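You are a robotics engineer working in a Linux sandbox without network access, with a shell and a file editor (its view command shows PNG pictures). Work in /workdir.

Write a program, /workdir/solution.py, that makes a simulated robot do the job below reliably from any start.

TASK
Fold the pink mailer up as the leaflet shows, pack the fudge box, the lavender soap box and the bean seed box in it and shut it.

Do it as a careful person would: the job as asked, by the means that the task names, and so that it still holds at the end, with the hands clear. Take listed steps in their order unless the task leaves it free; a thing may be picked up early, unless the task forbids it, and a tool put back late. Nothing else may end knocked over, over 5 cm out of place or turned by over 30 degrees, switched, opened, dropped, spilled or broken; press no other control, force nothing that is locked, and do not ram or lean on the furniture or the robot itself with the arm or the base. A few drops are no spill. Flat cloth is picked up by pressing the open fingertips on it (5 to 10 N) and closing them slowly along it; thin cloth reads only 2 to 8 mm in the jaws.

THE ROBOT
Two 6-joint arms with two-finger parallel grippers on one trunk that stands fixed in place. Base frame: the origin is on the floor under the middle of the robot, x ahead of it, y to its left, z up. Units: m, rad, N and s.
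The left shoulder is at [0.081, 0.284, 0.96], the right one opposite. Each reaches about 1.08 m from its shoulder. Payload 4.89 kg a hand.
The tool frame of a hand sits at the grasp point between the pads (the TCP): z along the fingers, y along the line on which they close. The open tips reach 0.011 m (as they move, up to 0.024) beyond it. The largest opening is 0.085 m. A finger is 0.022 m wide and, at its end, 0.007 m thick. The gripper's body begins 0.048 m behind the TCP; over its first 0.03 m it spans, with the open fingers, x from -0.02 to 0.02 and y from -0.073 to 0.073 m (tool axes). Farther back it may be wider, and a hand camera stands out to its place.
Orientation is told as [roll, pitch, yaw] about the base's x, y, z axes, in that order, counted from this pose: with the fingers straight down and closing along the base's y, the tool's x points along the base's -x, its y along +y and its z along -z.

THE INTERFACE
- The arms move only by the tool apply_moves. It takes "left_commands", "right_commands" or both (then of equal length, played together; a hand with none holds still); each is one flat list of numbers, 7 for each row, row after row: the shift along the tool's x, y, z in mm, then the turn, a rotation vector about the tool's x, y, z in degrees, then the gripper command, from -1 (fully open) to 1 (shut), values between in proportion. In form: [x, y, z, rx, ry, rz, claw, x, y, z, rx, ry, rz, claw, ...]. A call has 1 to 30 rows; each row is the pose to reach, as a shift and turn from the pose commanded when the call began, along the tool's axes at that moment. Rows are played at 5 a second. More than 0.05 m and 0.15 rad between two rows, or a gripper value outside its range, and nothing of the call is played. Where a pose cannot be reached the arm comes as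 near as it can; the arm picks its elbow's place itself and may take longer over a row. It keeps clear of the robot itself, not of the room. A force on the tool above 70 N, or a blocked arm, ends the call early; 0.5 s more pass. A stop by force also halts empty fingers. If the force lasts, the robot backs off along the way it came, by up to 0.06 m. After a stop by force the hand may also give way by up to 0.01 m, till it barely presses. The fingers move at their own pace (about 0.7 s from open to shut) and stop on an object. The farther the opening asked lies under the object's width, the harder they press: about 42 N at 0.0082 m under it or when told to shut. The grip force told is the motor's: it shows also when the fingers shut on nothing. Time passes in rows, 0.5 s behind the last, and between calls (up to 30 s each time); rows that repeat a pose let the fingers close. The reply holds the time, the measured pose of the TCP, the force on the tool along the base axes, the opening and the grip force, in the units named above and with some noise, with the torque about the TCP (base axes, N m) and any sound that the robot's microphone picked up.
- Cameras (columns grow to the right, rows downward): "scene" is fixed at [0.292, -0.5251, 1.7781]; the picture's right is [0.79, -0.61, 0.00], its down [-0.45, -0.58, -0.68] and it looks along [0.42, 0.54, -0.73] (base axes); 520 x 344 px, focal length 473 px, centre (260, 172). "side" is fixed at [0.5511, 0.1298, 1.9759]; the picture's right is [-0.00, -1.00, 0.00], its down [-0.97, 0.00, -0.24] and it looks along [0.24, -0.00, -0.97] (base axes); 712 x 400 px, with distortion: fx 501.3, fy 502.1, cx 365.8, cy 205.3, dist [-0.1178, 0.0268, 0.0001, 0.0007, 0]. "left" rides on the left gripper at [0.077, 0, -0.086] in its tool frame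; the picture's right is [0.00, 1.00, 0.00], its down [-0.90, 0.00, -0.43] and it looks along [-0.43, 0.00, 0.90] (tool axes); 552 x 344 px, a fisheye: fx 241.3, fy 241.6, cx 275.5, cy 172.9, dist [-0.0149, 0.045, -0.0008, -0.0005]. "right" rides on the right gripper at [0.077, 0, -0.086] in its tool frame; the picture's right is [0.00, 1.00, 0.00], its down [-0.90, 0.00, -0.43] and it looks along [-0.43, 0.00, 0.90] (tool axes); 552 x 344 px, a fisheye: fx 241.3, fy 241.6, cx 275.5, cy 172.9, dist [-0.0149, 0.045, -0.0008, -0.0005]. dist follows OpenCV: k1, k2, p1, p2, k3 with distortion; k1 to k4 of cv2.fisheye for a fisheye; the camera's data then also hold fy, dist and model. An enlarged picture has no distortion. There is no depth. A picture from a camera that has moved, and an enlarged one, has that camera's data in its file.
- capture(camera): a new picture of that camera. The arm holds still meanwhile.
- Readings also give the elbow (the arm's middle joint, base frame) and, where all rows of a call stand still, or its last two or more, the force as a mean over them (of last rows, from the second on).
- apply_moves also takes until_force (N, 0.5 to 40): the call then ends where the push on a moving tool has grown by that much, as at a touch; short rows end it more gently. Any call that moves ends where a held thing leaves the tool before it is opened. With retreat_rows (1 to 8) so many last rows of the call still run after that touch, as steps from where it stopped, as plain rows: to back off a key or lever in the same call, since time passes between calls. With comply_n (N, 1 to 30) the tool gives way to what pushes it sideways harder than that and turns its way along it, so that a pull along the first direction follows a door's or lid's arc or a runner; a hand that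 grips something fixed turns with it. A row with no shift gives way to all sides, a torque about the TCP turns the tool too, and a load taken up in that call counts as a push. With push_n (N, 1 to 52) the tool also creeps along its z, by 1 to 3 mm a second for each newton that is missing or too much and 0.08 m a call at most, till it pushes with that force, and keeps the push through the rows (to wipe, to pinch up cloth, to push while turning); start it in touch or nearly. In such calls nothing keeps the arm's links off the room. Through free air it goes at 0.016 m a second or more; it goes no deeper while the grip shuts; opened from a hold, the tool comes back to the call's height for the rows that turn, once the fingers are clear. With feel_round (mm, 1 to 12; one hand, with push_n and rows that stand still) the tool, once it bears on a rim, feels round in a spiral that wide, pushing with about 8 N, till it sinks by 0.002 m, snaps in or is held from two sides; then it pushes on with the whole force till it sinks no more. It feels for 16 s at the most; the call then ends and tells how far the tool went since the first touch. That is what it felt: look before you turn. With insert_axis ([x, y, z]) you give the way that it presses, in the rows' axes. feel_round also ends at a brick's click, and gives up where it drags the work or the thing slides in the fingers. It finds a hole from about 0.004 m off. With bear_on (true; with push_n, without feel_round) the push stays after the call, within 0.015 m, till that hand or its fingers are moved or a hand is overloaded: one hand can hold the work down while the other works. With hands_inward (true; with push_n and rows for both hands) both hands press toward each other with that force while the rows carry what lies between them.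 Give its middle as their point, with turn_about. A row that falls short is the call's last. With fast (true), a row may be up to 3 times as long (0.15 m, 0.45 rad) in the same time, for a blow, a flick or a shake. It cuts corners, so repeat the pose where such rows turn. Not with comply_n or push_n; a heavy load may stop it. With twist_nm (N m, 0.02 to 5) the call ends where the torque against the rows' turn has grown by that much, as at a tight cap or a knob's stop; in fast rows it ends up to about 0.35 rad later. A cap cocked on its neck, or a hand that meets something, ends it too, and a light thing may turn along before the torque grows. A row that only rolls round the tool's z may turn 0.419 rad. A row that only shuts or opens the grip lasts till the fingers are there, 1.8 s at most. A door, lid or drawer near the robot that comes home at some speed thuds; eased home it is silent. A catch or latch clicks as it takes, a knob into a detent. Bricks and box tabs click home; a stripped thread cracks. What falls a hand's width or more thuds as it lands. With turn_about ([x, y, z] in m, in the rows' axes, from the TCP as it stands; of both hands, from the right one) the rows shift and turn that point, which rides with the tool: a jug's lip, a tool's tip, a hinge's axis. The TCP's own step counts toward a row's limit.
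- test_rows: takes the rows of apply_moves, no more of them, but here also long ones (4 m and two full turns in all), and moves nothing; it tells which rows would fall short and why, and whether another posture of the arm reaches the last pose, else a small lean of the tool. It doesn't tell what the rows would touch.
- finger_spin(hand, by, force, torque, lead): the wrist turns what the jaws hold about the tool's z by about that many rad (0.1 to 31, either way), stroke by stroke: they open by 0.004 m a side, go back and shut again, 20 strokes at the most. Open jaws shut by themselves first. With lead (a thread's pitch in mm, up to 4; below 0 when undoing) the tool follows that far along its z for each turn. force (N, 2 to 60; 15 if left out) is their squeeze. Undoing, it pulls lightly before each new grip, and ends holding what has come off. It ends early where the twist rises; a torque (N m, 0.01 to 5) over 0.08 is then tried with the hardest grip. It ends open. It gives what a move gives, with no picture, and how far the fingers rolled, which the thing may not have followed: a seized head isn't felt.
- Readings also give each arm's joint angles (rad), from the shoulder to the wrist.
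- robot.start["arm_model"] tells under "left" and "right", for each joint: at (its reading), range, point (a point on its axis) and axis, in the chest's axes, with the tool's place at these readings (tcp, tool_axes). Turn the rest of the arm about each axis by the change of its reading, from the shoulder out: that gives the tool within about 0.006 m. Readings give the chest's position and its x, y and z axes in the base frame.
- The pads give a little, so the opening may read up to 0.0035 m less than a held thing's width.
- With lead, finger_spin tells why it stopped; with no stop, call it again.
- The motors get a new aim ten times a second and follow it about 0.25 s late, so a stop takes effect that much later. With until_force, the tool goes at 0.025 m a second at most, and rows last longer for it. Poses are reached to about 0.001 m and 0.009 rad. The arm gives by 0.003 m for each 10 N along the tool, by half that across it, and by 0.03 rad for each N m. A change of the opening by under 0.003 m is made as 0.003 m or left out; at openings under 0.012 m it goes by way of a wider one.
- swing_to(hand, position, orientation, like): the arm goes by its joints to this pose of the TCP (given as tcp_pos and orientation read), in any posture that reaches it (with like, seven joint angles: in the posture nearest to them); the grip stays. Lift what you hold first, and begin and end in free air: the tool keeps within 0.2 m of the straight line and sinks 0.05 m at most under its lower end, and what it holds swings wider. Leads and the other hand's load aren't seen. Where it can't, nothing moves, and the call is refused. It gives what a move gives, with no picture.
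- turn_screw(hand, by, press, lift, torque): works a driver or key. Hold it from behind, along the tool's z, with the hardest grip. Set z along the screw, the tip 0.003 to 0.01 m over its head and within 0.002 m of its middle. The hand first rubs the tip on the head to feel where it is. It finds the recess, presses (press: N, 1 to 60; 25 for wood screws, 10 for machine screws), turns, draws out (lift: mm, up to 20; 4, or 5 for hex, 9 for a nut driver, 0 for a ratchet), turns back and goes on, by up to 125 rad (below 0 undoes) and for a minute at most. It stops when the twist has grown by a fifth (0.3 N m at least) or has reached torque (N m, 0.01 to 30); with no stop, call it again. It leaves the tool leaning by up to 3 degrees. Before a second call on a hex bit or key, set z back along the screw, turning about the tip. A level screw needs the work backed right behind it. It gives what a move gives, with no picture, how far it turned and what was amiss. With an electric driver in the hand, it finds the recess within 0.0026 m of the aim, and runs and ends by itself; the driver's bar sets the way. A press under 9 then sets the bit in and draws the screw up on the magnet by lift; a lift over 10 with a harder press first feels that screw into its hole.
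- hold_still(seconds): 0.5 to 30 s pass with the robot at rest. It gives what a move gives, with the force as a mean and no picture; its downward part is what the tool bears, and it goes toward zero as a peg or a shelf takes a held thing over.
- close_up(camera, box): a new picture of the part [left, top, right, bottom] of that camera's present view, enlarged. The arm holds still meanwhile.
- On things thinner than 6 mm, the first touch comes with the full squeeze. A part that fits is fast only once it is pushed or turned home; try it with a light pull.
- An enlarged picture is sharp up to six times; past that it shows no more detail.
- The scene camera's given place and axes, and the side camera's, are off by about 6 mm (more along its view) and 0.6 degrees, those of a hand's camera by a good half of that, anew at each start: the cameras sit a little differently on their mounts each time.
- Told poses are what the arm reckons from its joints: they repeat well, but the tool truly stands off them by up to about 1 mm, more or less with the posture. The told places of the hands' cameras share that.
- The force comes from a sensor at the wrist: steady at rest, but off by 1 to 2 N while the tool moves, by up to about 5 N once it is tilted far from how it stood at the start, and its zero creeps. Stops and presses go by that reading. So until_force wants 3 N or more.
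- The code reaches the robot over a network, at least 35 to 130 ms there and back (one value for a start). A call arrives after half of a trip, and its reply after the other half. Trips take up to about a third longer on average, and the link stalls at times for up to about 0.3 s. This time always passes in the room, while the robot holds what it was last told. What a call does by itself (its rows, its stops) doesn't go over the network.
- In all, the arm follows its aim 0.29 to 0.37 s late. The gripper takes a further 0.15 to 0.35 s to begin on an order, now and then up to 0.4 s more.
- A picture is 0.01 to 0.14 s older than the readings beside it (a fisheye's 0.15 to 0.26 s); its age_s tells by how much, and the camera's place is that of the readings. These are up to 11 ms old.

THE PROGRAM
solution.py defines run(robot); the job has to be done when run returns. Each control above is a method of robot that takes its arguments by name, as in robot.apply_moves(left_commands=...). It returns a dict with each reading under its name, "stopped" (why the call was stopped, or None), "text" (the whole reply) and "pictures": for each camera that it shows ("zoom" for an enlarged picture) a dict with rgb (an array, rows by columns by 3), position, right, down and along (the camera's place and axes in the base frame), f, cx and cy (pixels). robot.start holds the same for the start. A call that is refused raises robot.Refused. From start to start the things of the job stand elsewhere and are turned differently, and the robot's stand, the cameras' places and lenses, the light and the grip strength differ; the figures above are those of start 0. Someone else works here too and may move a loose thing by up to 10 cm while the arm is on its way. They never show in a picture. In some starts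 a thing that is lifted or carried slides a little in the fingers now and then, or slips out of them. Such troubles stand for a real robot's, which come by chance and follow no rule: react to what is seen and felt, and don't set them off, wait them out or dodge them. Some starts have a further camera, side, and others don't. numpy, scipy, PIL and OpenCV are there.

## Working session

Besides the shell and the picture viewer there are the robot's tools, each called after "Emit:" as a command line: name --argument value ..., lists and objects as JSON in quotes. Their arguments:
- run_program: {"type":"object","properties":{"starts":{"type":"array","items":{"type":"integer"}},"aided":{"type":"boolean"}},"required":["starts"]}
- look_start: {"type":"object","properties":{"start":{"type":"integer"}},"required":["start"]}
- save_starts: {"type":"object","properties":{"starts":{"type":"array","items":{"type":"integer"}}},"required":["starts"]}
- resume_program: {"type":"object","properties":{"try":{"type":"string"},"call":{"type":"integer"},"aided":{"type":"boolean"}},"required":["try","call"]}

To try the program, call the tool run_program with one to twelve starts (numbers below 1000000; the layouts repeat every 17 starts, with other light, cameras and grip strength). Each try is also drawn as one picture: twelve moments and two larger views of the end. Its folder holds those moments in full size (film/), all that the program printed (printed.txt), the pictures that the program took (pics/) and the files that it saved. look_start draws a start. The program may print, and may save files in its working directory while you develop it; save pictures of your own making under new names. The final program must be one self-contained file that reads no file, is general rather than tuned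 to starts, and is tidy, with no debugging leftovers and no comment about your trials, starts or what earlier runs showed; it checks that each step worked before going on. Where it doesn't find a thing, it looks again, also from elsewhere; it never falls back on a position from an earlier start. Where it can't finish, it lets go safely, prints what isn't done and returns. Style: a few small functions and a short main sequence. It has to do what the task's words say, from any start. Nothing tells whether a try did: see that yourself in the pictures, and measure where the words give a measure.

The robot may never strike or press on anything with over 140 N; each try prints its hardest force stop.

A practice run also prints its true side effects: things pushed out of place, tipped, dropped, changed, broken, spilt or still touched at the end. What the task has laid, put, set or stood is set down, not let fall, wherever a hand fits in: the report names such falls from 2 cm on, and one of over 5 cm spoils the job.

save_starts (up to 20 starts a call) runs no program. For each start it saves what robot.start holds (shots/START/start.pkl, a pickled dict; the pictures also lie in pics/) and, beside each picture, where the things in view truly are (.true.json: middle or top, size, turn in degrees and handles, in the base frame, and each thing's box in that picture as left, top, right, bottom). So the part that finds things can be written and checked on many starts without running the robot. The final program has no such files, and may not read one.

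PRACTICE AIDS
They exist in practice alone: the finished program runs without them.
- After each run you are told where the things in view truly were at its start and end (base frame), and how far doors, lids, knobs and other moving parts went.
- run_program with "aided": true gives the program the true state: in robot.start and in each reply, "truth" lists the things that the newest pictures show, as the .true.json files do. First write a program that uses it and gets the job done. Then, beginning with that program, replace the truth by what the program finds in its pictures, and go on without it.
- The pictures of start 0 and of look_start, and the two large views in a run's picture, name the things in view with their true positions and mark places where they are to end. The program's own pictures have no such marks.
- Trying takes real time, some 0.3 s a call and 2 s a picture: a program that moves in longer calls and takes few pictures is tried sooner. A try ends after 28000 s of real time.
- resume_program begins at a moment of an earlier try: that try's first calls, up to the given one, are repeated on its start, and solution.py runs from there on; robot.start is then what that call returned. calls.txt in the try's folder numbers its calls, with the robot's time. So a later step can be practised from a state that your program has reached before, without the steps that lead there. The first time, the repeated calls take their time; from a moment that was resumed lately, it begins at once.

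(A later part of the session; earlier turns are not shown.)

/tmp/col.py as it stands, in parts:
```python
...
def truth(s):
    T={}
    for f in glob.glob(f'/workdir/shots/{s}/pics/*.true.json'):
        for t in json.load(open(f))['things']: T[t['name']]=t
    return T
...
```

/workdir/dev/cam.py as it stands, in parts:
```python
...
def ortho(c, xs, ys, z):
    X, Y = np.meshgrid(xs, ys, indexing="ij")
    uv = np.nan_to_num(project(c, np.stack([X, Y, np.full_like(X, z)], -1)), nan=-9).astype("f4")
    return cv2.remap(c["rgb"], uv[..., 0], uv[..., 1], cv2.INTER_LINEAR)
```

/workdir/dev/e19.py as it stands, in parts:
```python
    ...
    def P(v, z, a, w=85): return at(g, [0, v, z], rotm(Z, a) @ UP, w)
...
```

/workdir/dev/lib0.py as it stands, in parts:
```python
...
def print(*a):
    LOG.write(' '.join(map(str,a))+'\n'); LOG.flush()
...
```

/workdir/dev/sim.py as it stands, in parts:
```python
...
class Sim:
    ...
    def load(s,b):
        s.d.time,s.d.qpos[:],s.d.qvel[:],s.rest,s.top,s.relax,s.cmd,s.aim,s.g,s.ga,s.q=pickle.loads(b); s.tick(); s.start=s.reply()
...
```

```bash
cd /workdir; cat dev/sim.py; cat dev/loc.py; cat dev/cam.py; cat dev/mk dev/lg dev/mont; cat /tmp/col.py
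```

```text
"""my own rough replica of the blank and the grippers, for designing motions"""
import warnings; warnings.simplefilter('ignore')
import numpy as np, mujoco, pickle, cv2
from scipy.spatial import ConvexHull
from scipy.spatial.transform import Rotation as Rot
DOWN=np.diag([-1.,1,-1]); TH=1.4
def rect(u0,u1,v0,v1): return [(u0,v0),(u1,v0),(u1,v1),(u0,v1)]
def mir(P,su=1,sv=1): return [(a*su,b*sv) for a,b in P]
EAR=[(97.2,114.1),(119.7,112),(143.7,98.3),(143.7,60.5),(140,57),(97.2,57)]
WING=[(86.8,213.3),(139.7,194.7),(139.7,163),(114.3,132.3),(102,123.3),(86.8,118.7)]
# name: parent, hinge point, axis, crease length, polygons
PAN={'base':(None,(0,0),None,0,[rect(-88.7,88.7,-54,54)]+[mir(p,s) for s in(1,-1) for p in (rect(93.3,98.3,-54,54),rect(88.7,93.3,-17,17),rect(88.7,93.3,39.3,54),rect(88.7,93.3,-54,-39.3))]),
 'front wall':('base',(0,-54),(-1,0),190,[rect(-94.8,94.8,-116.3,-54)]),
 'back wall':('base',(0,54),(1,0),190,[rect(-94.8,94.8,54,117)]),
 'lid':('back wall',(0,117),(1,0),174,[rect(-86.8,86.8,117,221.5)]),
 'tuck':('lid',(0,221.5),(1,0),164,[[(-82,221.5),(82,221.5),(82,255),(76,270),(60,277),(-60,277),(-76,270),(-82,255)]])}
for s,n in((1,'right'),(-1,'left')):
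    PAN[n+' front ear']=('front wall',(94.8*s,-85),(0,-s),57,[mir(EAR,s,-1)])
    PAN[n+' back ear']=('back wall',(94.8*s,85),(0,-s),57,[mir(EAR,s)])
    PAN[n+' lid wing']=('lid',(86.8*s,165),(0,-s),95,[mir(WING,s)])
    PAN[n+' outer wall']=('base',(98.3*s,0),(0,-s),108,[mir(rect(98.3,161.2,-55,55),s)])
    PAN[n+' wall top']=(n+' outer wall',(161.2*s,0),(0,-s),102,[mir(rect(161.2,168.2,-51,51),s)])
    PAN[n+' inner wall']=(n+' wall top',(168.2*s,0),(0,-s),102,[mir([(168.2,-51),(227.8,-48.2),(227.8,48.2),(168.2,51)],s)]+[mir(rect(226,230.5,18.5,38),s,t) for t in(1,-1)])
def prism(P,z0,z1): return np.array([(a,b,z) for a,b in P for z in(z0,z1)],float)
def boxv(x0,x1,y0,y1,z0,z1): return prism(rect(x0,x1,y0,y1),z0,z1)
def slab(P,hx): return np.array([(x,a,b) for a,b in P for x in(-hx,hx)],float)
def stadium(a,b,r): return [(p[0]+r*np.cos(t),p[1]+r*np.sin(t)) for p in(a,b) for t in np.arange(8)*np.pi/4]
def cyl(r,z0,z1): return prism([(r*np.cos(t),r*np.sin(t)) for t in np.arange(12)*np.pi/6],z0,z1)
def f(v): return ' '.join('%.6g'%x for x in np.ravel(v))
def bodygap(W,h):
    a=np.hypot(np.maximum(W[:,0]-0.16,0),np.maximum(W[:,2]-0.83,0))-0.062
    b=np.hypot(np.hypot(W[:,0]-0.06,abs(W[:,1])-0.42),np.maximum(W[:,2]-1.02,0))-0.145
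    return min(a.min(),b.min())
class Refused(Exception): pass
def opening(q): return 2*(13.2+37*np.cos(q)-44*np.sin(q)-7.5)
QS=np.linspace(-0.02,0.95,200); QSHUT=np.interp(0,-opening(QS),QS)
class Sim:
    Refused=Refused
    def __init__(s,centre,yaw,edge,start=10,mu=0.5,items=(),ty=1.6e-3,pad=None):
        s.fixed={}; s.ty=ty; s.meshes=[]; s.info={}
        st=pickle.load(open(f'/workdir/shots/{start}/start.pkl','rb')); s.arm=st['arm_model']; s.chest=np.array(st['chest position'])
        s.q={h:np.array(s.arm[h]['at']) for h in('left','right')}
        def geom(V,col,name,extra=''):
            V=np.array(V)/1000; n=f'{name}#{len(s.info)}'; s.info[n]=(V,col); lo,hi=V.min(0),V.max(0)
            if len(V)==8 and ((abs(V-lo)<1e-9)|(abs(V-hi)<1e-9)).all(): return f'<geom name="{n}" type="box" pos="{f((lo+hi)/2)}" size="{f((hi-lo)/2)}" {extra}/>'
            s.meshes.append(f'<mesh name="{n}" vertex="{f(V)}"/>')
            return f'<geom name="{n}" type="mesh" mesh="{n}" {extra}/>'
        def panel(n):
            par,p,ax,L,polys=PAN[n]; pp=PAN[par][1] if par else (0,0)
            x=f'<body name="{n}" pos="{f(np.r_[np.subtract(p,pp),0]/1000)}"><joint name="{n}" axis="{ax[0]} {ax[1]} 0" damping="{L*4e-5}" armature="2e-5"/>' if par else f'<body name="base" pos="{centre[0]/1000} {centre[1]/1000} 0.7414" euler="0 0 {yaw}"><freejoint/>'
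            col=(200,170,240) if 'ear' not in n and 'wing' not in n else (150,150,250)
            if 'inner' in n or n=='tuck': col=(230,150,210)
            for i,P in enumerate(polys): x+=geom(prism([np.subtract(q,p) for q in P],-TH,TH),col,n,f'density="160" contype="1" conaffinity="{9 if i==0 and "top" not in n else 1}"')
            return x+''.join(panel(c) for c in PAN if PAN[c][0]==n)+'</body>'
        eq='';act=''
        def hand(h):
            nonlocal eq,act
            ct=2 if h=='left' else 4
            G=f'contype="{ct}" conaffinity="{7-ct}" priority="1" friction="{pad or mu}" density="1500"'; c=(90,90,90) if h=='left' else (120,90,60); o=np.array([0,0,40.])
            x=f'<body name="{h}" gravcomp="1">'+''.join(f'<joint name="{h}{a}" type="slide" axis="{f(np.eye(3)[i])}" stiffness="2600" damping="160" armature="1"/>' for i,a in enumerate('xyz'))+f'<joint name="{h}r" type="ball" stiffness="33" damping="2" armature="0.01"/>'
            for V,n in((slab([(-15,-48),(15,-48),(42,-80),(42,-103),(-42,-103),(-42,-80)],19),'palm'),(cyl(39,-260,-103),'wrist'),(boxv(65,97,-14,14,-116,-84),'camera'),(np.r_[boxv(38,40,-5,5,-128,-116),boxv(68,70,-5,5,-112,-100)],'stalk'),(boxv(-58,-25,-20,20,-120,-83),'backbox')):
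                x+=geom(V+o,c,f'{h} {n}',G)
            for k,m in enumerate((1,-1)):
                M=np.array([1,m,1]); J=f'axis="{m} 0 0" armature="0.003" damping="0.1"'
                x+=f'<body gravcomp="1" pos="{f((np.array([0,30.6,-83.1])*M+o)/1000)}"><joint name="{h}o{k}" {J}/>'+geom(slab(stadium((31.5,-4.1),(37.6,43.5),7),13.5)*M,c,f'{h} coupler',G)+geom(slab(stadium((0,0),(31.5,-4.1),5),6)*M,c,f'{h} driver',G)+'</body>'
                x+=f'<body gravcomp="1" pos="{f((np.array([0,13.2,-77.1])*M+o)/1000)}"><joint name="{h}s{k}" {J}/>'+geom(slab(stadium((0,0),(37,44),6),19.5)*M,c,f'{h} link',G)
                x+=f'<body gravcomp="1" pos="{f(np.array([0,37,44])*M/1000)}"><joint name="{h}f{k}" {J}/>'
                x+=geom(boxv(-11,11,-7.5,-1,6.6,44.1)*M,(200,200,200),f'{h} pad',G)+geom(slab([(-2,4),(6,4),(6,38.4),(-2,39)],8)*M,c,f'{h} backing',G)+geom(slab(stadium((0,0),(18,-6.5),6),13)*M,c,f'{h} follower',G)+'</body></body>'
            for j,sg in(('o0',1),('o1',1),('s1',1),('f0',-1),('f1',-1)): eq+=f'<joint joint1="{h}{j}" joint2="{h}s0" polycoef="0 {sg} 0 0 0" solref="0.005 1" solimp="0.99 0.999 0.001"/>'
            act+=f'<position name="{h}" joint="{h}s0" kp="65" kv="1.5" forcerange="-4.8 4.8"/>'
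            return x+'</body>'
        its=''.join(f'<body name="{n}" pos="{p[0]/1000} {p[1]/1000} 0.749" euler="0 0 {p[2]}"><freejoint/>'+geom(boxv(-a/2,a/2,-b/2,b/2,-9,9),(60,220,220),n,'density="700" contype="1" conaffinity="9"')+'</body>' for n,(a,b),p in items)
        body=geom(boxv(edge,edge+750,-650,650,715,740),(150,160,150),'table','contype="8" conaffinity="6"')+panel('base')+hand('left')+hand('right')+its
        xml=f'<mujoco><option timestep="0.002" iterations="20" tolerance="1e-6" integrator="implicitfast" cone="elliptic" impratio="10"/><default><geom friction="{mu}" solref="0.005 1" solimp="0.99 0.999 0.001"/></default><asset>{"".join(s.meshes)}</asset><worldbody>{body}</worldbody><equality>{eq}</equality><actuator>{act}</actuator></mujoco>'
        s.m=m=mujoco.MjModel.from_xml_string(xml); s.d=d=mujoco.MjData(m); s.items=items
        s.hn=[n for n in PAN if n!='base']; s.hj=np.array([m.joint(n).id for n in s.hn]); s.ha=m.jnt_qposadr[s.hj]
        s.Ty=np.array([PAN[n][3] for n in s.hn])*ty; s.rest=np.zeros(len(s.hn)); s.top=np.zeros(len(s.hn)); s.relax=np.zeros(len(s.hn))
        s.cmd={};s.aim={};s.g={};s.ga={}; s.adr={h:m.jnt_qposadr[m.joint(h+'x').id] for h in('left','right')}
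        for h in('left','right'):
            s.cmd[h]=(np.array(st[h+'_tcp_pos']),Rot.from_euler('xyz',st[h+'_orientation']).as_matrix()@DOWN); s.g[h]=-1; s.ga[h]=0.
            s.aim[h]=s.pq(*s.cmd[h]); d.qpos[s.adr[h]:s.adr[h]+7]=s.aim[h]
        s.faces={}; s.shots=[]; s.touch={}; s.warn=set(); s.body={}; s.gname=[m.geom(i).name.split('#')[0] for i in range(m.ngeom)]
        s.play({h:[s.aim[h]] for h in s.aim},{h:[-1] for h in s.aim},0.1); s.start=s.reply()
    def save(s): return pickle.dumps((s.d.time,s.d.qpos.copy(),s.d.qvel.copy(),s.rest,s.top,s.relax,s.cmd,s.aim,s.g,s.ga,s.q))
    def load(s,b):
        s.d.time,s.d.qpos[:],s.d.qvel[:],s.rest,s.top,s.relax,s.cmd,s.aim,s.g,s.ga,s.q=pickle.loads(b); s.tick(); s.start=s.reply()
    def tray(s,pose=True):
        A={'front wall':88,'back wall':88}
        for n in('left','right'): A.update({n+' front ear':89.5,n+' back ear':89.5,n+' outer wall':90,n+' wall top':88,n+' inner wall':92})
        for n,a in A.items():
            s.fixed[n]=a
            if pose: s.d.qpos[s.ha[s.hn.index(n)]]=np.radians(a)
        for _ in range(50): s.tick()
        s.start=s.reply()
    def pq(s,p,R):
        q=Rot.from_matrix(R).as_quat(); return np.r_[p-R[:,2]*0.04,q[3],q[:3]]
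    def tick(s,fast=1):
        m,d=s.m,s.d; th=np.degrees(d.qpos[s.ha]); s.top=np.maximum(s.top,abs(th))
        back=np.maximum(13,5+0.45*s.top); e=th-s.rest; fwd=e*np.where(s.rest<0,-1,1)>0
        s.relax+=(np.where(fwd&(abs(e)>0.8*back*(1-s.relax)),0.18,s.relax)-s.relax)*0.01*fast/6
        lim=np.where(fwd,back*(1-s.relax),15); s.rest=th-np.clip(e,-lim,lim)
        m.jnt_stiffness[s.hj]=s.Ty/np.radians(back); m.qpos_spring[s.ha]=np.radians(s.rest)
        for n,a in s.fixed.items():
            i=s.hn.index(n); m.jnt_stiffness[s.hj[i]]=8; m.qpos_spring[s.ha[i]]=np.radians(a)
        for i,h in enumerate(('left','right')):
            m.qpos_spring[s.adr[h]:s.adr[h]+7]=s.aim[h]
            w=85*(1-s.g[h])/2 if s.g[h]<0.99 else -9; t=np.interp(-w,-opening(QS),QS); s.ga[h]+=np.clip(t-s.ga[h],-0.012,0.012); d.ctrl[i]=s.ga[h]
        mujoco.mj_step(m,d,5)
    def force(s,h):
        m,d=s.m,s.d; F=np.zeros(3); w=np.zeros(6)
        for i in range(d.ncon):
            c=d.contact[i]; a,b=s.gname[c.geom1],s.gname[c.geom2]
            sg=[n.split()[0]==h and n not in PAN for n in(a,b)]
            if sg[0]!=sg[1]:
                mujoco.mj_contactForce(m,d,i,w); F+=(1 if sg[1] else -1)*(c.frame.reshape(3,3).T@w[:3])
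        return F
    def contacts(s):
        m,d=s.m,s.d; w=np.zeros(6); out={}
        for i in range(d.ncon):
            c=d.contact[i]; k=tuple(sorted((s.gname[c.geom1],s.gname[c.geom2]))); mujoco.mj_contactForce(m,d,i,w); out[k]=out.get(k,0)+w[0]
        return out
    def play(s,P,G,tail=0.5,dur=None,until=None):
        hs=list(P); n=len(P[hs[0]]); prev={h:s.pq(*s.cmd[h]) for h in hs}; F0={h:s.force(h) for h in hs}
        for k in range(n+1):
            N=int((dur[k] if dur else 0.2)*100) if k<n else int(tail*100); kk=min(k,n-1)
            for h in hs:
                s.g[h]=G[h][kk]
                if P[h][kk][3:]@prev[h][3:]<0: P[h][kk][3:]*=-1
                if s.aim[h][3:]@prev[h][3:]<0: s.aim[h][3:]*=-1
            for j in range(N):
                for h in hs:
                    t=prev[h]+(P[h][kk]-prev[h])*(j+1)/N; a=s.aim[h]+(t-s.aim[h])*0.09; a[3:]/=np.linalg.norm(a[3:]); s.aim[h]=a
                s.tick()
                if j%5==4:
                    for c,v in s.contacts().items(): s.touch[c]=max(s.touch.get(c,0),v)
                    for h in hs:
                        F=s.force(h)
                        if np.linalg.norm(F)>70 or (until and np.linalg.norm(F-F0[h])>until):
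                            for x in hs:
                                s.cmd[x]=s.pose(x); s.aim[x]=s.pq(*s.cmd[x])
                            for _ in range(50): s.tick()
                            return f"stopped in row {kk+1} ({h} hand): force"
            prev={h:P[h][kk] for h in hs}
    def pose(s,h):
        b=s.d.body(h); R=b.xmat.reshape(3,3).copy(); return b.xpos+R[:,2]*0.04,R
    def fk(s,h,q):
        A=s.arm[h]; R=np.eye(3); t=np.zeros(3); pts=[];axs=[]
        for i in(0,1,3,4,5,6):
            a,p=np.array(A['axis'][i]),np.array(A['point'][i]); pts.append(R@p+t+s.chest); axs.append(R@a)
            Q=cv2.Rodrigues(a*(q[i]-A['at'][i]))[0]; t=t+R@(p-Q@p); R=R@Q
        return R@A['tcp']+t+s.chest,R@np.array(A['tool_axes']).T,np.array(pts),np.array(axs)
    def ik(s,h,p,R):
        q=s.q[h].copy(); I=[0,1,3,4,5,6]
        for it in range(30):
            p0,R0,pts,ax=s.fk(h,q); e=np.r_[p-p0,cv2.Rodrigues(R@R0.T)[0].ravel()]
            if abs(e).max()<2e-4: break
            J=np.r_[np.cross(ax,p0-pts).T,ax.T]; dq=np.linalg.solve(J.T@J+1e-5*np.eye(6),J.T@e); q[I]+=dq*min(1,0.3/abs(dq).max())
        else: s.warn.add(f'{h} unreachable')
        if abs(q-s.q[h]).max()>0.6: s.warn.add(f'{h} joint jump')
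        s.q[h]=q; r=np.array(s.arm[h]['range'])
        for i in I:
            if not r[i,0]+0.05<q[i]<r[i,1]-0.05: s.warn.add(f'{h} joint{i} limit')
        W=pts[3:5]; gap=bodygap(W,h)
        if gap<0.012: s.body[h]=min(s.body.get(h,1),gap)
        if abs(np.sin(q[5]))<0.2: s.warn.add(f'{h} wrist singular')
    def links(s,h):
        p,R,P,A=s.fk(h,s.q[h]); e=P[2]-A[2]*((P[2]-P[4])@A[2]); w=P[3]
        sh=P[1]+A[1]*((P[2]-P[1])@A[1]); el=P[2]+A[2]*((P[4]-P[2])@A[2])*1.0; w1=P[3]+A[3]*((P[4]-P[3])@A[3])*0
        return [(sh,P[2],0.055),(P[2],el,0.058),(el,P[4],0.04),(P[4],P[3],0.042),(P[4],P[5],0.042),(P[5],p-R[:,2]*0.11,0.04)]
    def apply_moves(s,left_commands=None,right_commands=None,until_force=None,**kw):
        P={};G={};end={};dur=None;Q={}
        for h,c in(('left',left_commands),('right',right_commands)):
            if c is None: continue
            c=np.reshape(c,(-1,7)); p0,R0=s.cmd[h]; P[h]=[];G[h]=c[:,6]; last=(p0,R0)
            assert len(c)<=30 and abs(c[:,6]).max()<=1.000001
            dur=dur or [0.2]*len(c)
            for k,r in enumerate(c):
                p,R=p0+R0@r[:3]/1000,R0@Rot.from_rotvec(np.radians(r[3:6])).as_matrix(); P[h].append(s.pq(p,R)); s.ik(h,p,R); Q.setdefault(h,[]).append(s.q[h])
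                dp=np.linalg.norm(p-last[0]); da=Rot.from_matrix(last[1].T@R).magnitude(); assert dp<0.0501 and da<0.42,(dp,da)
                if until_force: dur[k]=max(dur[k],dp/0.025)
                if dp<1e-6 and da<1e-6 and abs(r[6]-(c[k-1,6] if k else s.g[h]))>0.05: dur[k]=max(dur[k],0.7)
                last=(p,R)
            end[h]=last
        for k in range(len(dur)):
            Ls=[]
            for h in('left','right'):
                p,R,Pt,A=s.fk(h,Q[h][k] if h in Q else s.q[h]); z=R[:,2]
                segs=[(Pt[2],Pt[3],0.05),(Pt[3]+(Pt[3]-Pt[4])*0.1,Pt[4],0.045),(Pt[4],p-z*0.242,0.045),(p-z*0.27,p-z*0.11,0.041),(p-z*0.1+R[:,0]*0.08,p-z*0.1-R[:,0]*0.04,0.022),(p-z*.08+R[:,1]*0.05,p-z*.08-R[:,1]*0.05,0.02)]
                Ls.append(np.array([np.r_[a+(b-a)*t,r] for a,b,r in segs for t in np.linspace(0,1,12)]))
            gap=(np.linalg.norm(Ls[0][:,None,:3]-Ls[1][None,:,:3],axis=2)-Ls[0][:,None,3]-Ls[1][None,:,3]).min()
            if gap<0.012: s.body['arms']=min(s.body.get('arms',1),gap)
        stop=s.play(P,G,dur=dur,until=until_force)
        if not stop: s.cmd.update(end)
        return s.reply(stop)
    def hold_still(s,seconds):
        for _ in range(50): s.tick(seconds*2)
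        s.d.time+=seconds-0.5
        return s.reply()
    def reply(s,stop=None):
        d=s.d; r={'stopped':stop,'time':d.time,'text':'','pictures':{}}
        for h in('left','right'):
            p,R=s.pose(h); r[h+'_tcp_pos']=p; r[h+'_orientation']=Rot.from_matrix(R@DOWN).as_euler('xyz'); r[h+'_contact_force']=s.force(h); r[h+'_torque']=np.zeros(3)
            r[h+'_opening']=max(0,opening(d.joint(h+'s0').qpos[0]))/1000; r[h+'_joint angles']=s.q[h]
        T=[]
        for n,b in [('pink mailer','base')]+[(i[0],i[0]) for i in s.items]:
            R=d.body(b).xmat.reshape(3,3); T.append({'name':n,'centre':d.body(b).xpos.copy(),'yaw':round(np.degrees(np.arctan2(R[1,0],R[0,0])),1),'tilt':int(np.degrees(np.arccos(min(1,R[2,2]))))})
        r['truth']=T+[{'name':'pink mailer '+n,'moves':'turns','now':np.degrees(a)} for n,a in zip(s.hn,d.qpos[s.ha])]
        r['arm_model']=s.arm; r['chest position']=s.chest
        return r
    def report(s,thr=0.3):
        out=[f'{a}~{b}:{v:.0f}' for (a,b),v in s.touch.items() if v>thr and not('table' in(a,b) and (a in PAN or b in PAN))]
        out=[o.replace('left ','L').replace('right ','R').replace(' wall','W') for o in out]+sorted(s.warn)+[f'!!{h} GAP {v*1000:.0f}' for h,v in s.body.items()]; s.body={}; s.touch={}; s.warn=set(); return ' '.join(out)
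    def render(s,look,az,el,half=0.2,W=480,H=360,arms=False):
        az,el=np.radians([az,el]); z=np.array([np.cos(az)*np.cos(el),np.sin(az)*np.cos(el),-np.sin(el)]); x=np.array([np.sin(az),-np.cos(az),0]); C=np.array([x,np.cross(z,x),z]); k=W/2/half
        img=np.full((H,W,3),255,np.uint8); zb=np.full((H,W),9.,'f4'); ids=np.zeros((H,W),int); n=0; solids=[]
        for name,(V,col) in s.info.items():
            b=s.d.body(s.m.geom(name).bodyid[0]); solids.append((name,V,col,b.xmat.reshape(3,3),b.xpos))
        if arms:
            for h in s.q:
                for i,(a,b,r) in enumerate(s.links(h)):
                    u=b-a; L=np.linalg.norm(u); Q=Rot.align_vectors([u],[[0,0,1]])[0].as_matrix(); solids.append((f'a{h}{i}',cyl(r,-r*.8,L+r*.8),(230,210,190),Q,a))
        for name,V,col,R,t in solids:
            if name not in s.faces:
                hull=ConvexHull(V); E=np.unique(hull.equations.round(6),axis=0); s.faces[name]=[(e[:3],V[abs(V@e[:3]+e[3])<5e-6]) for e in E]
            for nrm,Pts in s.faces[name]:
                nn=C@R@nrm
                if nn[2]>-1e-3 or len(Pts)<3: continue
                Q=(Pts@R.T+t-look)@C.T; px=Q[:,:2]*k+[W/2,H/2]; x0,y0=np.maximum(px.min(0).astype(int),0); x1,y1=np.minimum(px.max(0).astype(int)+2,[W,H])
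                if x1<=x0 or y1<=y0: continue
                mask=np.zeros((y1-y0,x1-x0),np.uint8); cv2.fillConvexPoly(mask,cv2.convexHull(((px-[x0,y0])*16).astype(np.int32)),1,shift=4)
                X,Y=np.meshgrid((np.arange(x0,x1)-W/2)/k,(np.arange(y0,y1)-H/2)/k); Z=np.clip((nn@Q[0]-nn[0]*X-nn[1]*Y)/nn[2],Q[:,2].min(),Q[:,2].max())
                ok=(mask>0)&(Z<zb[y0:y1,x0:x1]); n+=1; zb[y0:y1,x0:x1][ok]=Z[ok]; ids[y0:y1,x0:x1][ok]=n
                img[y0:y1,x0:x1][ok]=np.minimum(255,np.array(col)*(0.6+0.5*abs(nn@[0.35,0.5,0.8])))
        e=np.zeros((H,W),bool); e[1:]|=ids[1:]!=ids[:-1]; e[:,1:]|=ids[:,1:]!=ids[:,:-1]; img[e]=img[e]*0.55
        return img
    def shot(s,tag,views=((-35,30),),half=0.22,at=(0,0,0.06),arms=False):
        for az,el in views:
            im=s.render(s.d.body('base').xpos+at,az,el,half,arms=arms); cv2.putText(im,tag,(4,16),0,0.5,(0,0,200),1); s.shots.append(im)
    def sheet(s,cols=4,path='/workdir/my/s.png'):
        if not s.shots: return
        I=s.shots+[np.zeros_like(s.shots[0])]*(-len(s.shots)%cols); cv2.imwrite(path,np.vstack([np.hstack(I[i:i+cols]) for i in range(0,len(I),cols)]))
import sys,time,builtins,os; sys.path.insert(0,'/workdir/dev')
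from sim import *
def env(*files):
    os.chdir('/tmp'); ns={}
    for fn in files:
        exec(compile(open('/workdir/dev/'+fn).read(),fn,'exec'),ns); ns['print']=builtins.print
    return ns
import re
def setup(*files,state=None,shots=None,views=((-35,30),),half=0.22,quiet=(),pose=((593,10),-90,565),tray=False,**kw):
    ns=env('lib0.py',*files); S=Sim(*pose,**kw)
    if state: S.load(open(f'/tmp/{state}.st','rb').read())
    if tray: S.tray(not state)
    Rig=ns['Rig']
    def log(g,tag,hands=('left','right')):
        if not tag: return
        r=g.last; m=r['truth'][0]; t=f"{tag} t={r['time']:.0f} "+' '.join(f"{h[0]}F{g.B.T@r[h+'_contact_force']}" for h in hands)+f" box{g.B.T@(m['centre']*1000-g.O)} y{m['yaw']} t{m['tilt']} "
        t+=" ".join("".join(w[0] for w in x["name"].split()[2:]).upper()+f"={x['now']:.0f}" for x in r['truth'] if "moves" in x and abs(x["now"])>2 and x["name"][12:] not in S.fixed)
        print(t+(' STOP' if r['stopped'] else ''),'|',S.report())
        if shots is None or re.search(shots,tag): S.shot(tag,views,half)
    Rig.log=log; Rig.snap=lambda *a,**k:None
    g=Rig(S)
    for h in('left','right'): g.cmd[h]=(S.cmd[h][0]*1000,S.cmd[h][1]); g.grip[h]=S.g[h]
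    g.box_truth(); g.edge=pose[2]
    return ns,S,g
def keep(S,name): open(f'/tmp/{name}.st','wb').write(S.save())
import numpy as np, cv2
def project(c, P):
    q = np.asarray(P, float) - c["position"]; z = q @ c["along"]
    z = np.where(z > 1e-6, z, np.nan) if c.get("model") != "fisheye" else z
    a, b = q @ c["right"], q @ c["down"]
    if c.get("model") == "fisheye":
        r = np.hypot(a, b) + 1e-12; t = np.arctan2(r, z); k = c["dist"]
        td = t * (1 + k[0]*t**2 + k[1]*t**4 + k[2]*t**6 + k[3]*t**8)
        x, y = a / r * td, b / r * td
    else:
        x, y = a / z, b / z
        if c.get("model") == "radial":
            k1, k2, p1, p2, k3 = c["dist"]; r2 = x*x + y*y; g = 1 + k1*r2 + k2*r2**2 + k3*r2**3
            x, y = x*g + 2*p1*x*y + p2*(r2 + 2*x*x), y*g + p1*(r2 + 2*y*y) + 2*p2*x*y
    return np.stack([x * c["f"] + c["cx"], y * c.get("fy", c["f"]) + c["cy"]], -1)
def ortho(c, xs, ys, z):
    X, Y = np.meshgrid(xs, ys, indexing="ij")
    uv = np.nan_to_num(project(c, np.stack([X, Y, np.full_like(X, z)], -1)), nan=-9).astype("f4")
    return cv2.remap(c["rgb"], uv[..., 0], uv[..., 1], cv2.INTER_LINEAR)
#!/bin/bash
cd /workdir/dev; cat "$@" > ../solution.py; python3 -m py_compile ../solution.py
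#!/bin/bash
# lg <run glob> [grep] [width]
cd /workdir; for d in $(ls -d runs/$1*); do echo "== $d"; cat $d/log.txt 2>/dev/null | grep -vE '^#[0-9]+  t=|text:' | grep -E "${2:-.}" | sed -E 's/ op85\..//g; s/ tilt0//; s/\[ +/[/g; s/  +/ /g; s/ e\[-?[01]\.[0-9]? +-?[01]\.[0-9]? +-?[01]\.[0-9]? ?\]//g; s/ [LR][FB]E=(8[89]|9[01])//g; s/SOUND heard://' | cut -c1-${3:-220}; done
#!/usr/bin/env python3
import sys,glob,cv2,numpy as np
# mont [run|-] cols [scale] [names...]
a=sys.argv[1:]
d=sorted(glob.glob('/workdir/runs/*'))[-1] if a[0]=='-' else sorted(glob.glob(f'/workdir/runs/{a[0]}*'))[-1]
cols=int(a[1]); sc=float(a[2]) if len(a)>2 else 1
fs=[f for f in sorted(glob.glob(d+'/pics/*.png')) if not f.split('/')[-1].startswith('000')]
if len(a)>3:
    if a[3]=='film': fs=sorted(glob.glob(d+'/film/*.png'))
    elif ':' in a[3]: i,j=[int(x) if x else None for x in a[3].split(':')]; fs=fs[i:j]
    else: fs=[f for n in a[3:] for f in fs if f.split('/')[-1].startswith(n)]
ims=[cv2.imread(f) for f in fs]
ims=[cv2.resize(i,None,fx=sc,fy=sc,interpolation=cv2.INTER_AREA if sc<1 else cv2.INTER_CUBIC) for i in ims]
H=max(i.shape[0] for i in ims); W=max(i.shape[1] for i in ims)
out=np.zeros((H*((len(ims)+cols-1)//cols),W*min(cols,len(ims)),3),np.uint8)
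for k,(i,f) in enumerate(zip(ims,fs)):
    i=i.copy(); cv2.putText(i,f.split('/')[-1][:-4],(4,16),0,0.5,(0,255,255),1)
    out[k//cols*H:k//cols*H+i.shape[0],k%cols*W:k%cols*W+i.shape[1]]=i
cv2.imwrite('/workdir/my/m.png',out); print(out.shape)
import sys; sys.path.insert(0,'/workdir/dev')
import pickle,json,glob,numpy as np,cv2
from cam import project
from sim import PAN
def truth(s):
    T={}
    for f in glob.glob(f'/workdir/shots/{s}/pics/*.true.json'):
        for t in json.load(open(f))['things']: T[t['name']]=t
    return T
def dense(P,n=6):
    P=np.array(P,float); return np.concatenate([np.linspace(a,b,n,endpoint=False) for a,b in zip(P,np.roll(P,-1,0))])
def draw(c,polys,t,z):
    m=np.zeros(c['rgb'].shape[:2],np.uint8); a=np.radians(t['yaw']); R=np.array([[np.cos(a),-np.sin(a)],[np.sin(a),np.cos(a)]])
    for P in polys:
        Q=dense(P)/1000@R.T+t['centre'][:2]; cv2.fillPoly(m,[np.round(project(c,np.c_[Q,np.full(len(Q),z)])).astype(np.int32)],1)
    return m
def lin(rgb): 
    v=(rgb.astype('f4')+0.5)/257; return (-np.log(1-v**2.2*0.999))
if __name__=='__main__':
  W=900; img=np.full((W,W,3),255,np.uint8); img2=img.copy(); rng=np.random.default_rng(0)
  for s in range(1,57):
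    st=pickle.load(open(f'/workdir/shots/{s}/start.pkl','rb')); T=truth(s)
    for h in('left','right'):
        c=st['pictures'][h]; L=np.log(lin(cv2.GaussianBlur(c['rgb'],(0,0),0.8))); A=L[...,0]-L[...,1]; B=L[...,2]-L[...,1]
        ok=np.ones(A.shape,np.uint8); ok[195:]=0; ok[c['rgb'].max(2)<25]=0
        m=draw(c,[p for n in PAN for p in PAN[n][4]],T['pink mailer'],0.743); K=np.ones((11,11))
        lab={'pink':cv2.erode(m,K)}
        tb=draw(c,[[(0,-550),(400,-550),(400,550),(0,550)]],{'yaw':0,'centre':np.array([0.64,0])},0.74)&(1-cv2.dilate(m,K))
        for n,(a,b) in(('fudge box',(60,34)),('lavender soap box',(56,34)),('bean seed box',(52,32))):
            if n in T: k=draw(c,[[(-a/2,-b/2),(a/2,-b/2),(a/2,b/2),(-a/2,b/2)]],T[n],0.757); lab[n]=cv2.erode(k,np.ones((5,5))); tb&=1-cv2.dilate(k,np.ones((21,21)))
        lab['table']=tb; lab['floor']=draw(c,[[(0,-300),(200,-300),(200,300),(0,300)]],{'yaw':0,'centre':np.array([0.33,0])},0.74)&(1-cv2.dilate(m,K))
        t=(tb&ok)>0
        if t.sum()<200: continue
        a0,b0=np.median(A[t]),np.median(B[t]); print(s,h[0],'%.2f %.2f'%(a0,b0),end=' | ')
        for n,col in(('floor',(0,80,160)),('table',(90,90,90)),('pink',(180,80,255)),('fudge box',(0,200,220)),('lavender soap box',(200,0,120)),('bean seed box',(0,160,0))):
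            if n not in lab: continue
            i=np.argwhere(lab[n]&ok)
            if len(i)==0: continue
            i=i[rng.integers(len(i),size=120 if n in('pink','table','floor') else 25)]
            for y,x in i:
                cv2.circle(img,(int(W*.45+200*A[y,x]),int(W*.35-200*B[y,x])),1,col,-1); cv2.circle(img2,(int(W*.45+200*(A[y,x]-a0)),int(W*.35-200*(B[y,x]-b0))),1,col,-1)
  for im in(img,img2):
    for k in np.arange(-3,3,.5): cv2.line(im,(int(W*.45+200*k),0),(int(W*.45+200*k),W),(0,0,0) if k==0 else(200,200,200)); cv2.line(im,(0,int(W*.35-200*k)),(W,int(W*.35-200*k)),(0,0,0) if k==0 else(200,200,200))
  cv2.imwrite('/workdir/my/m.png',np.hstack([img,img2]))
```

```bash
cd /workdir; ls runs; ls runs/028* runs/028*/pics 2>/dev/null | head -60; python3 - <<'E'
import cv2,numpy as np
ims=[cv2.imread(f'shots/{s}/pics/000_scene.png') for s in range(1,17)]
ims=[cv2.resize(i,(480,318)) for i in ims]
for k,i in enumerate(ims): cv2.putText(i,str(k+1),(4,18),0,0.6,(0,255,255),2)
cv2.imwrite('my/m.png',np.vstack([np.hstack(ims[i:i+4]) for i in range(0,16,4)]))
E
```

```text
002_start0
003_start10
004_start10
005_start10
006_start10
007_start10
008_start10
009_start10
010_start10
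011_start10
012_start10
013_start10
014_start10
015_start10
016_start10
017_start10
018_start10
019_start10
020_start10
021_start10
022_start10
023_start10
024_start10
025_start10
026_start10
026_start14
027_start10
028_start9
runs/028_start9:
calls.txt
film
film.png
log.txt
pics
printed.txt
solution.py

runs/028_start9/pics:
000_left.json
000_left.png
000_right.json
000_right.png
000_scene.json
000_scene.png
000_side.json
000_side.png
016_left.json
016_left.png
017_right.json
017_right.png
```

View /workdir/my/m.png

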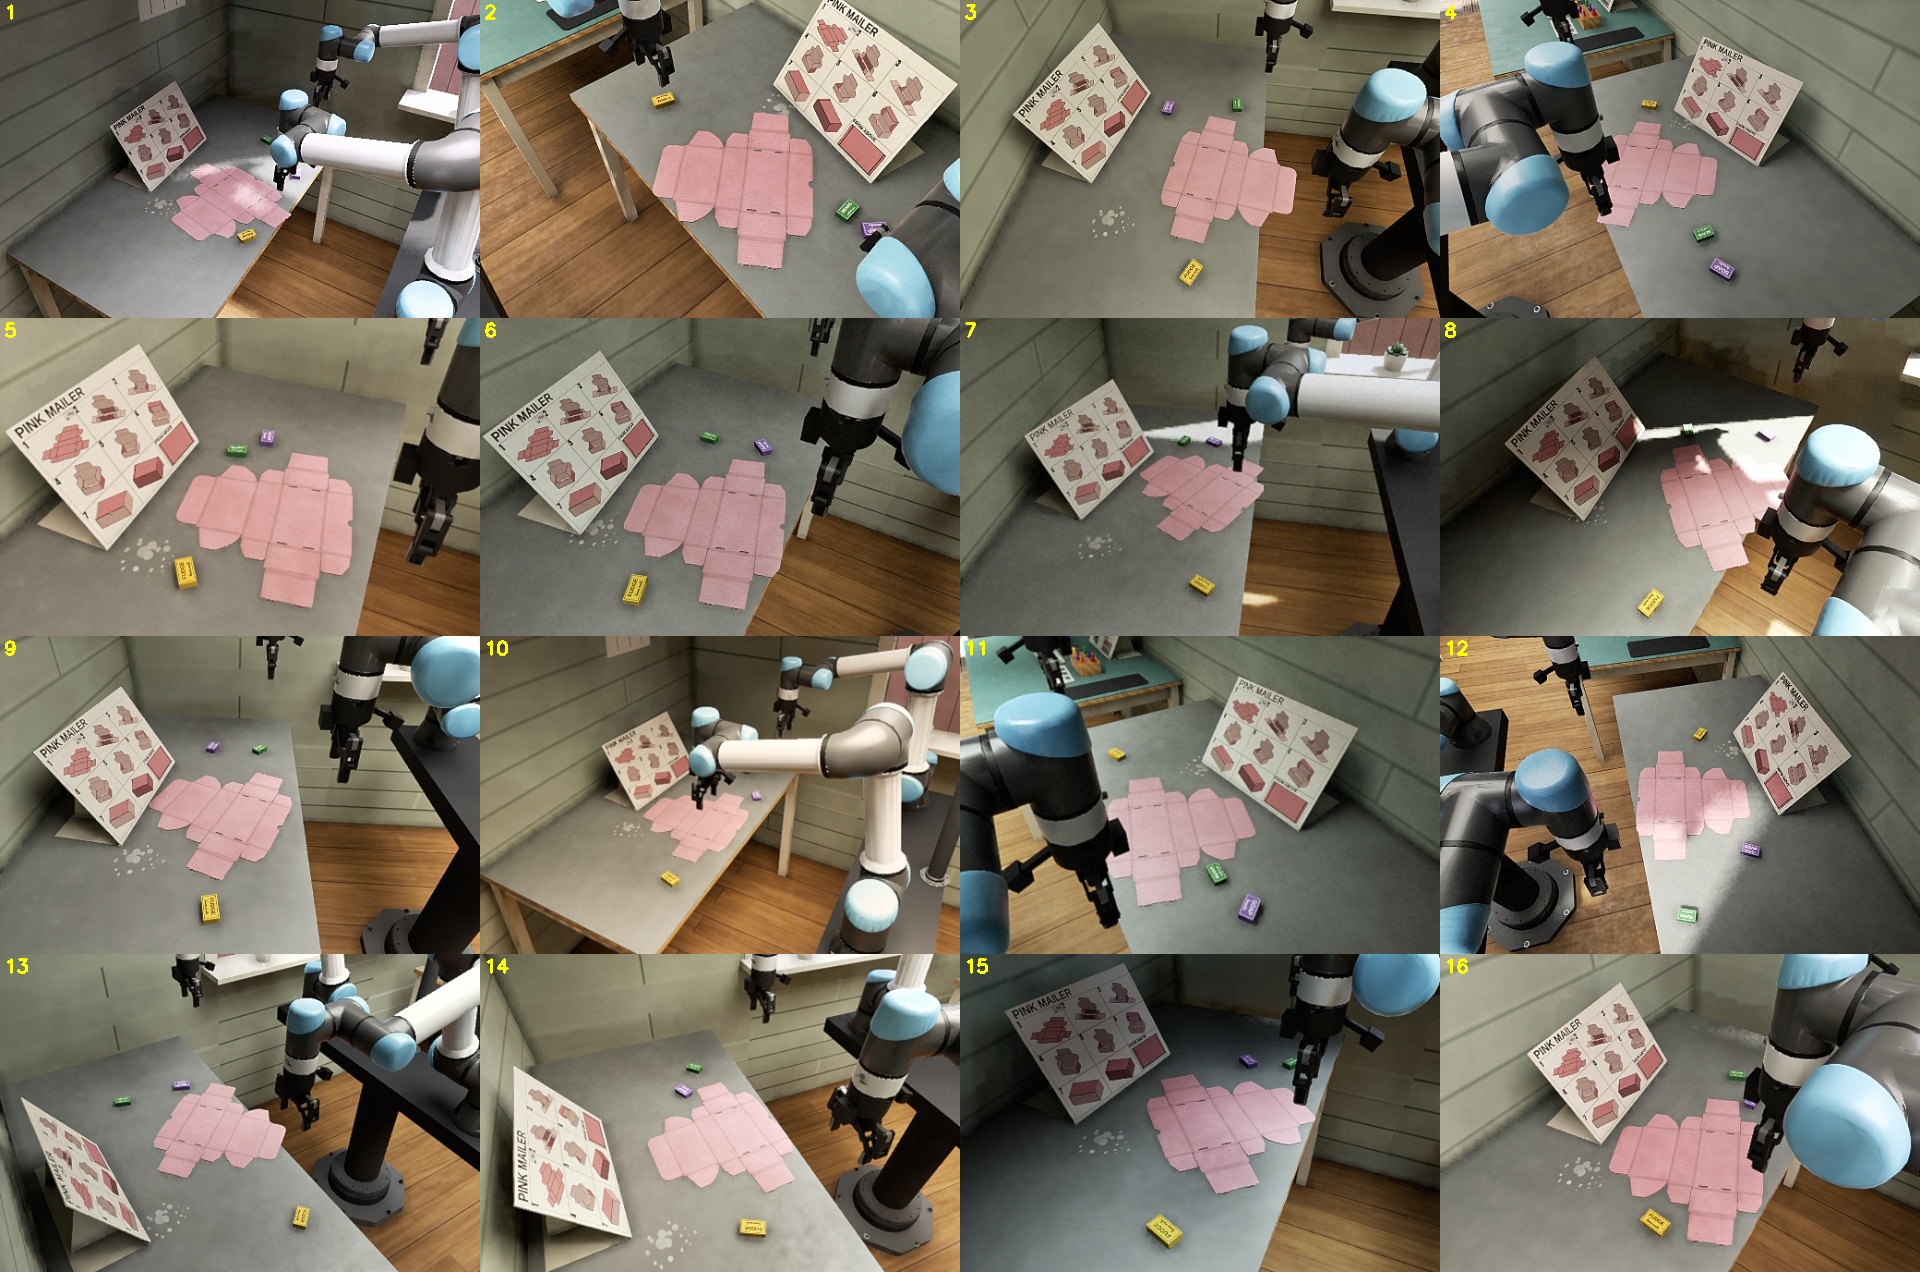

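```bash
cd /workdir; python3 - <<'E'
import sys; sys.path.insert(0,'/tmp'); sys.path.insert(0,'dev')
from col import *
print(json.dumps(list(truth(9).values())[:6])[:2500])
print(set(n for s in range(1,17) for n in truth(s)))
a=cv2.imread('runs/028_start9/pics/016_left.png');b=cv2.imread('runs/028_start9/pics/017_right.png')
cv2.imwrite('my/m.png',cv2.resize(np.hstack([a,b]),None,fx=1.6,fy=1.6,interpolation=cv2.INTER_CUBIC))
E
cat runs/028_start9/pics/016_left.json
```

```text
[{"name": "pink mailer", "centre": [0.746, -0.017, 0.741], "size": [0.196, 0.108, 0.003], "yaw": -111.0, "tilt": 0, "foot_top_z": [0.74, 0.743], "box": [151, 182, 258, 255]}, {"name": "fudge box", "centre": [0.798, 0.297, 0.749], "size": [0.06, 0.034, 0.018], "yaw": 103.0, "tilt": 0, "foot_top_z": [0.74, 0.758], "box": [341, 236, 353, 254]}, {"name": "pink mailer inside", "top": [0.749, -0.018, 0.743], "size": [0.152, 0.081], "yaw": -111.0}, {"name": "lavender soap box", "centre": [0.878, -0.399, 0.749], "size": [0.056, 0.034, 0.018], "yaw": -107.0, "tilt": 0, "foot_top_z": [0.74, 0.758], "box": [72, 242, 94, 263]}, {"name": "bean seed box", "centre": [0.7, -0.398, 0.749], "size": [0.052, 0.032, 0.018], "yaw": -130.0, "tilt": 0, "foot_top_z": [0.74, 0.758], "box": [46, 184, 67, 209]}, {"name": "pink mailer left front ear", "centre": [0.71, 0.124, 0.741], "handles": [[0.72, 0.14, 0.741]], "moves": "turns", "axis": [0.93, -0.36, 0.0], "pivot": [0.699, 0.103, 0.741], "now": -0.0, "shut_open": [90.0, 0.0], "box": [256, 189, 289, 222]}]
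{'pink mailer right front ear', 'pink mailer tuck flap', 'pink mailer left wall top', 'pink mailer left outer wall', 'pink mailer left front ear', 'pink mailer left lid wing', 'pink mailer', 'pink mailer right wall top', 'pink mailer right outer wall', 'pink mailer right inner wall', 'pink mailer left back ear', 'fudge box', 'pink mailer lid', 'bean seed box', 'pink mailer back wall', 'pink mailer front wall', 'pink mailer left inner wall', 'pink mailer right back ear', 'lavender soap box', 'pink mailer inside', 'pink mailer right lid wing'}
{"position": [0.5529, 0.221, 1.2423], "right": [0.0003, 1.0, -0.0025], "down": [0.8535, 0.001, 0.5212], "along": [0.5212, -0.0023, -0.8535], "f": 241.3, "cx": 275.5, "cy": 172.9, "fy": 241.6, "dist": [-0.0149, 0.045, -0.0008, -0.0005], "model": "fisheye", "age_s": 0.22}
```

View /workdir/my/m.png

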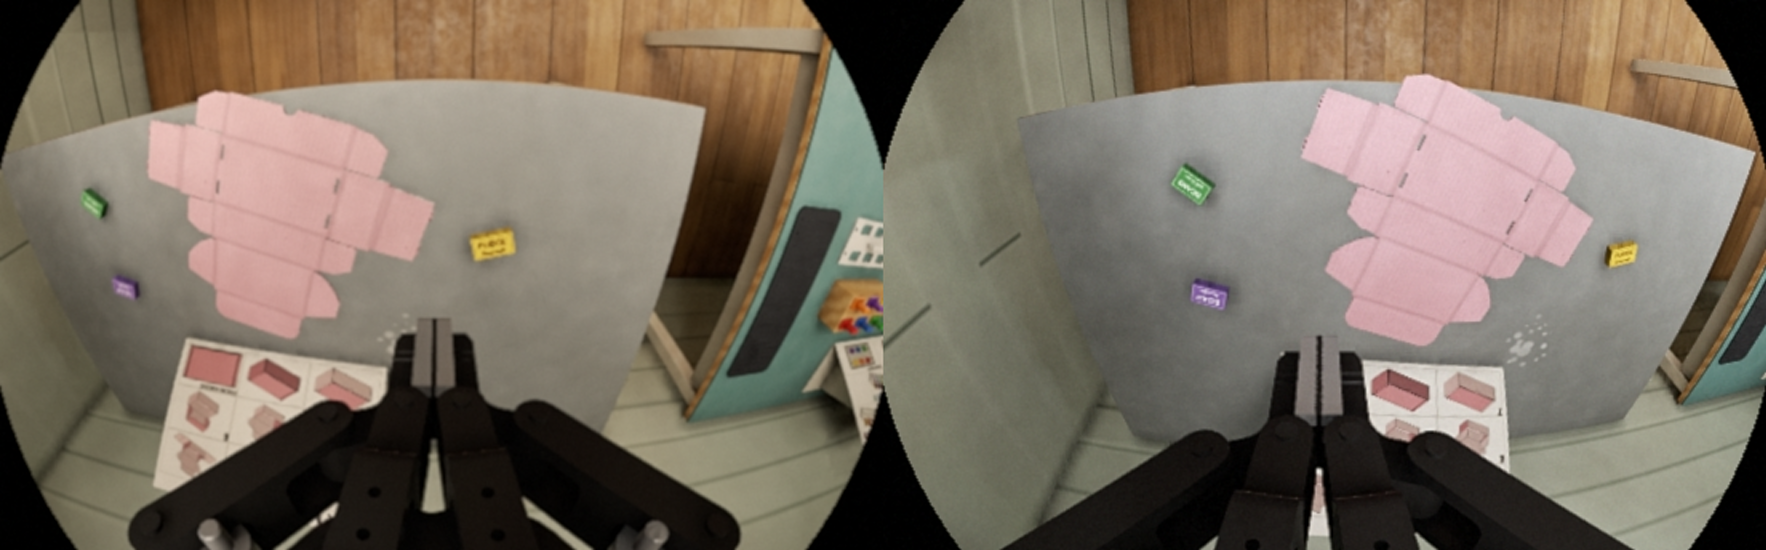

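```bash
cd /workdir; python3 - <<'E'
import sys; sys.path.insert(0,'/tmp'); sys.path.insert(0,'dev')
from col import *
from cam import ortho
ims=[]
for s in range(1,18):
    st=pickle.load(open(f'shots/{s}/start.pkl','rb')); P=st['pictures']
    c=P.get('side',P['scene'])
    xs=np.arange(1.25,0.5,-0.0028); ys=np.arange(0.65,-0.65,-0.0028)
    im=ortho(c,xs,ys,0.74)[...,::-1].copy()
    for x in (0.6,0.7,0.8,0.9,1.0,1.1):
        r=int((1.25-x)/0.0028); cv2.line(im,(0,r),(464,r),(255,255,0) if x in(0.6,1.0) else (120,120,0),1)
    cv2.line(im,(232,0),(232,300),(120,120,0),1)
    cv2.putText(im,str(s)+('s' if 'side' in P else ''),(4,18),0,0.6,(0,255,255),2); ims.append(im)
ims+=[ims[0]*0]*3
cv2.imwrite('my/m.png',np.vstack([np.hstack(ims[i:i+4]) for i in range(0,20,4)]))
E
```

```text
(no output)
```

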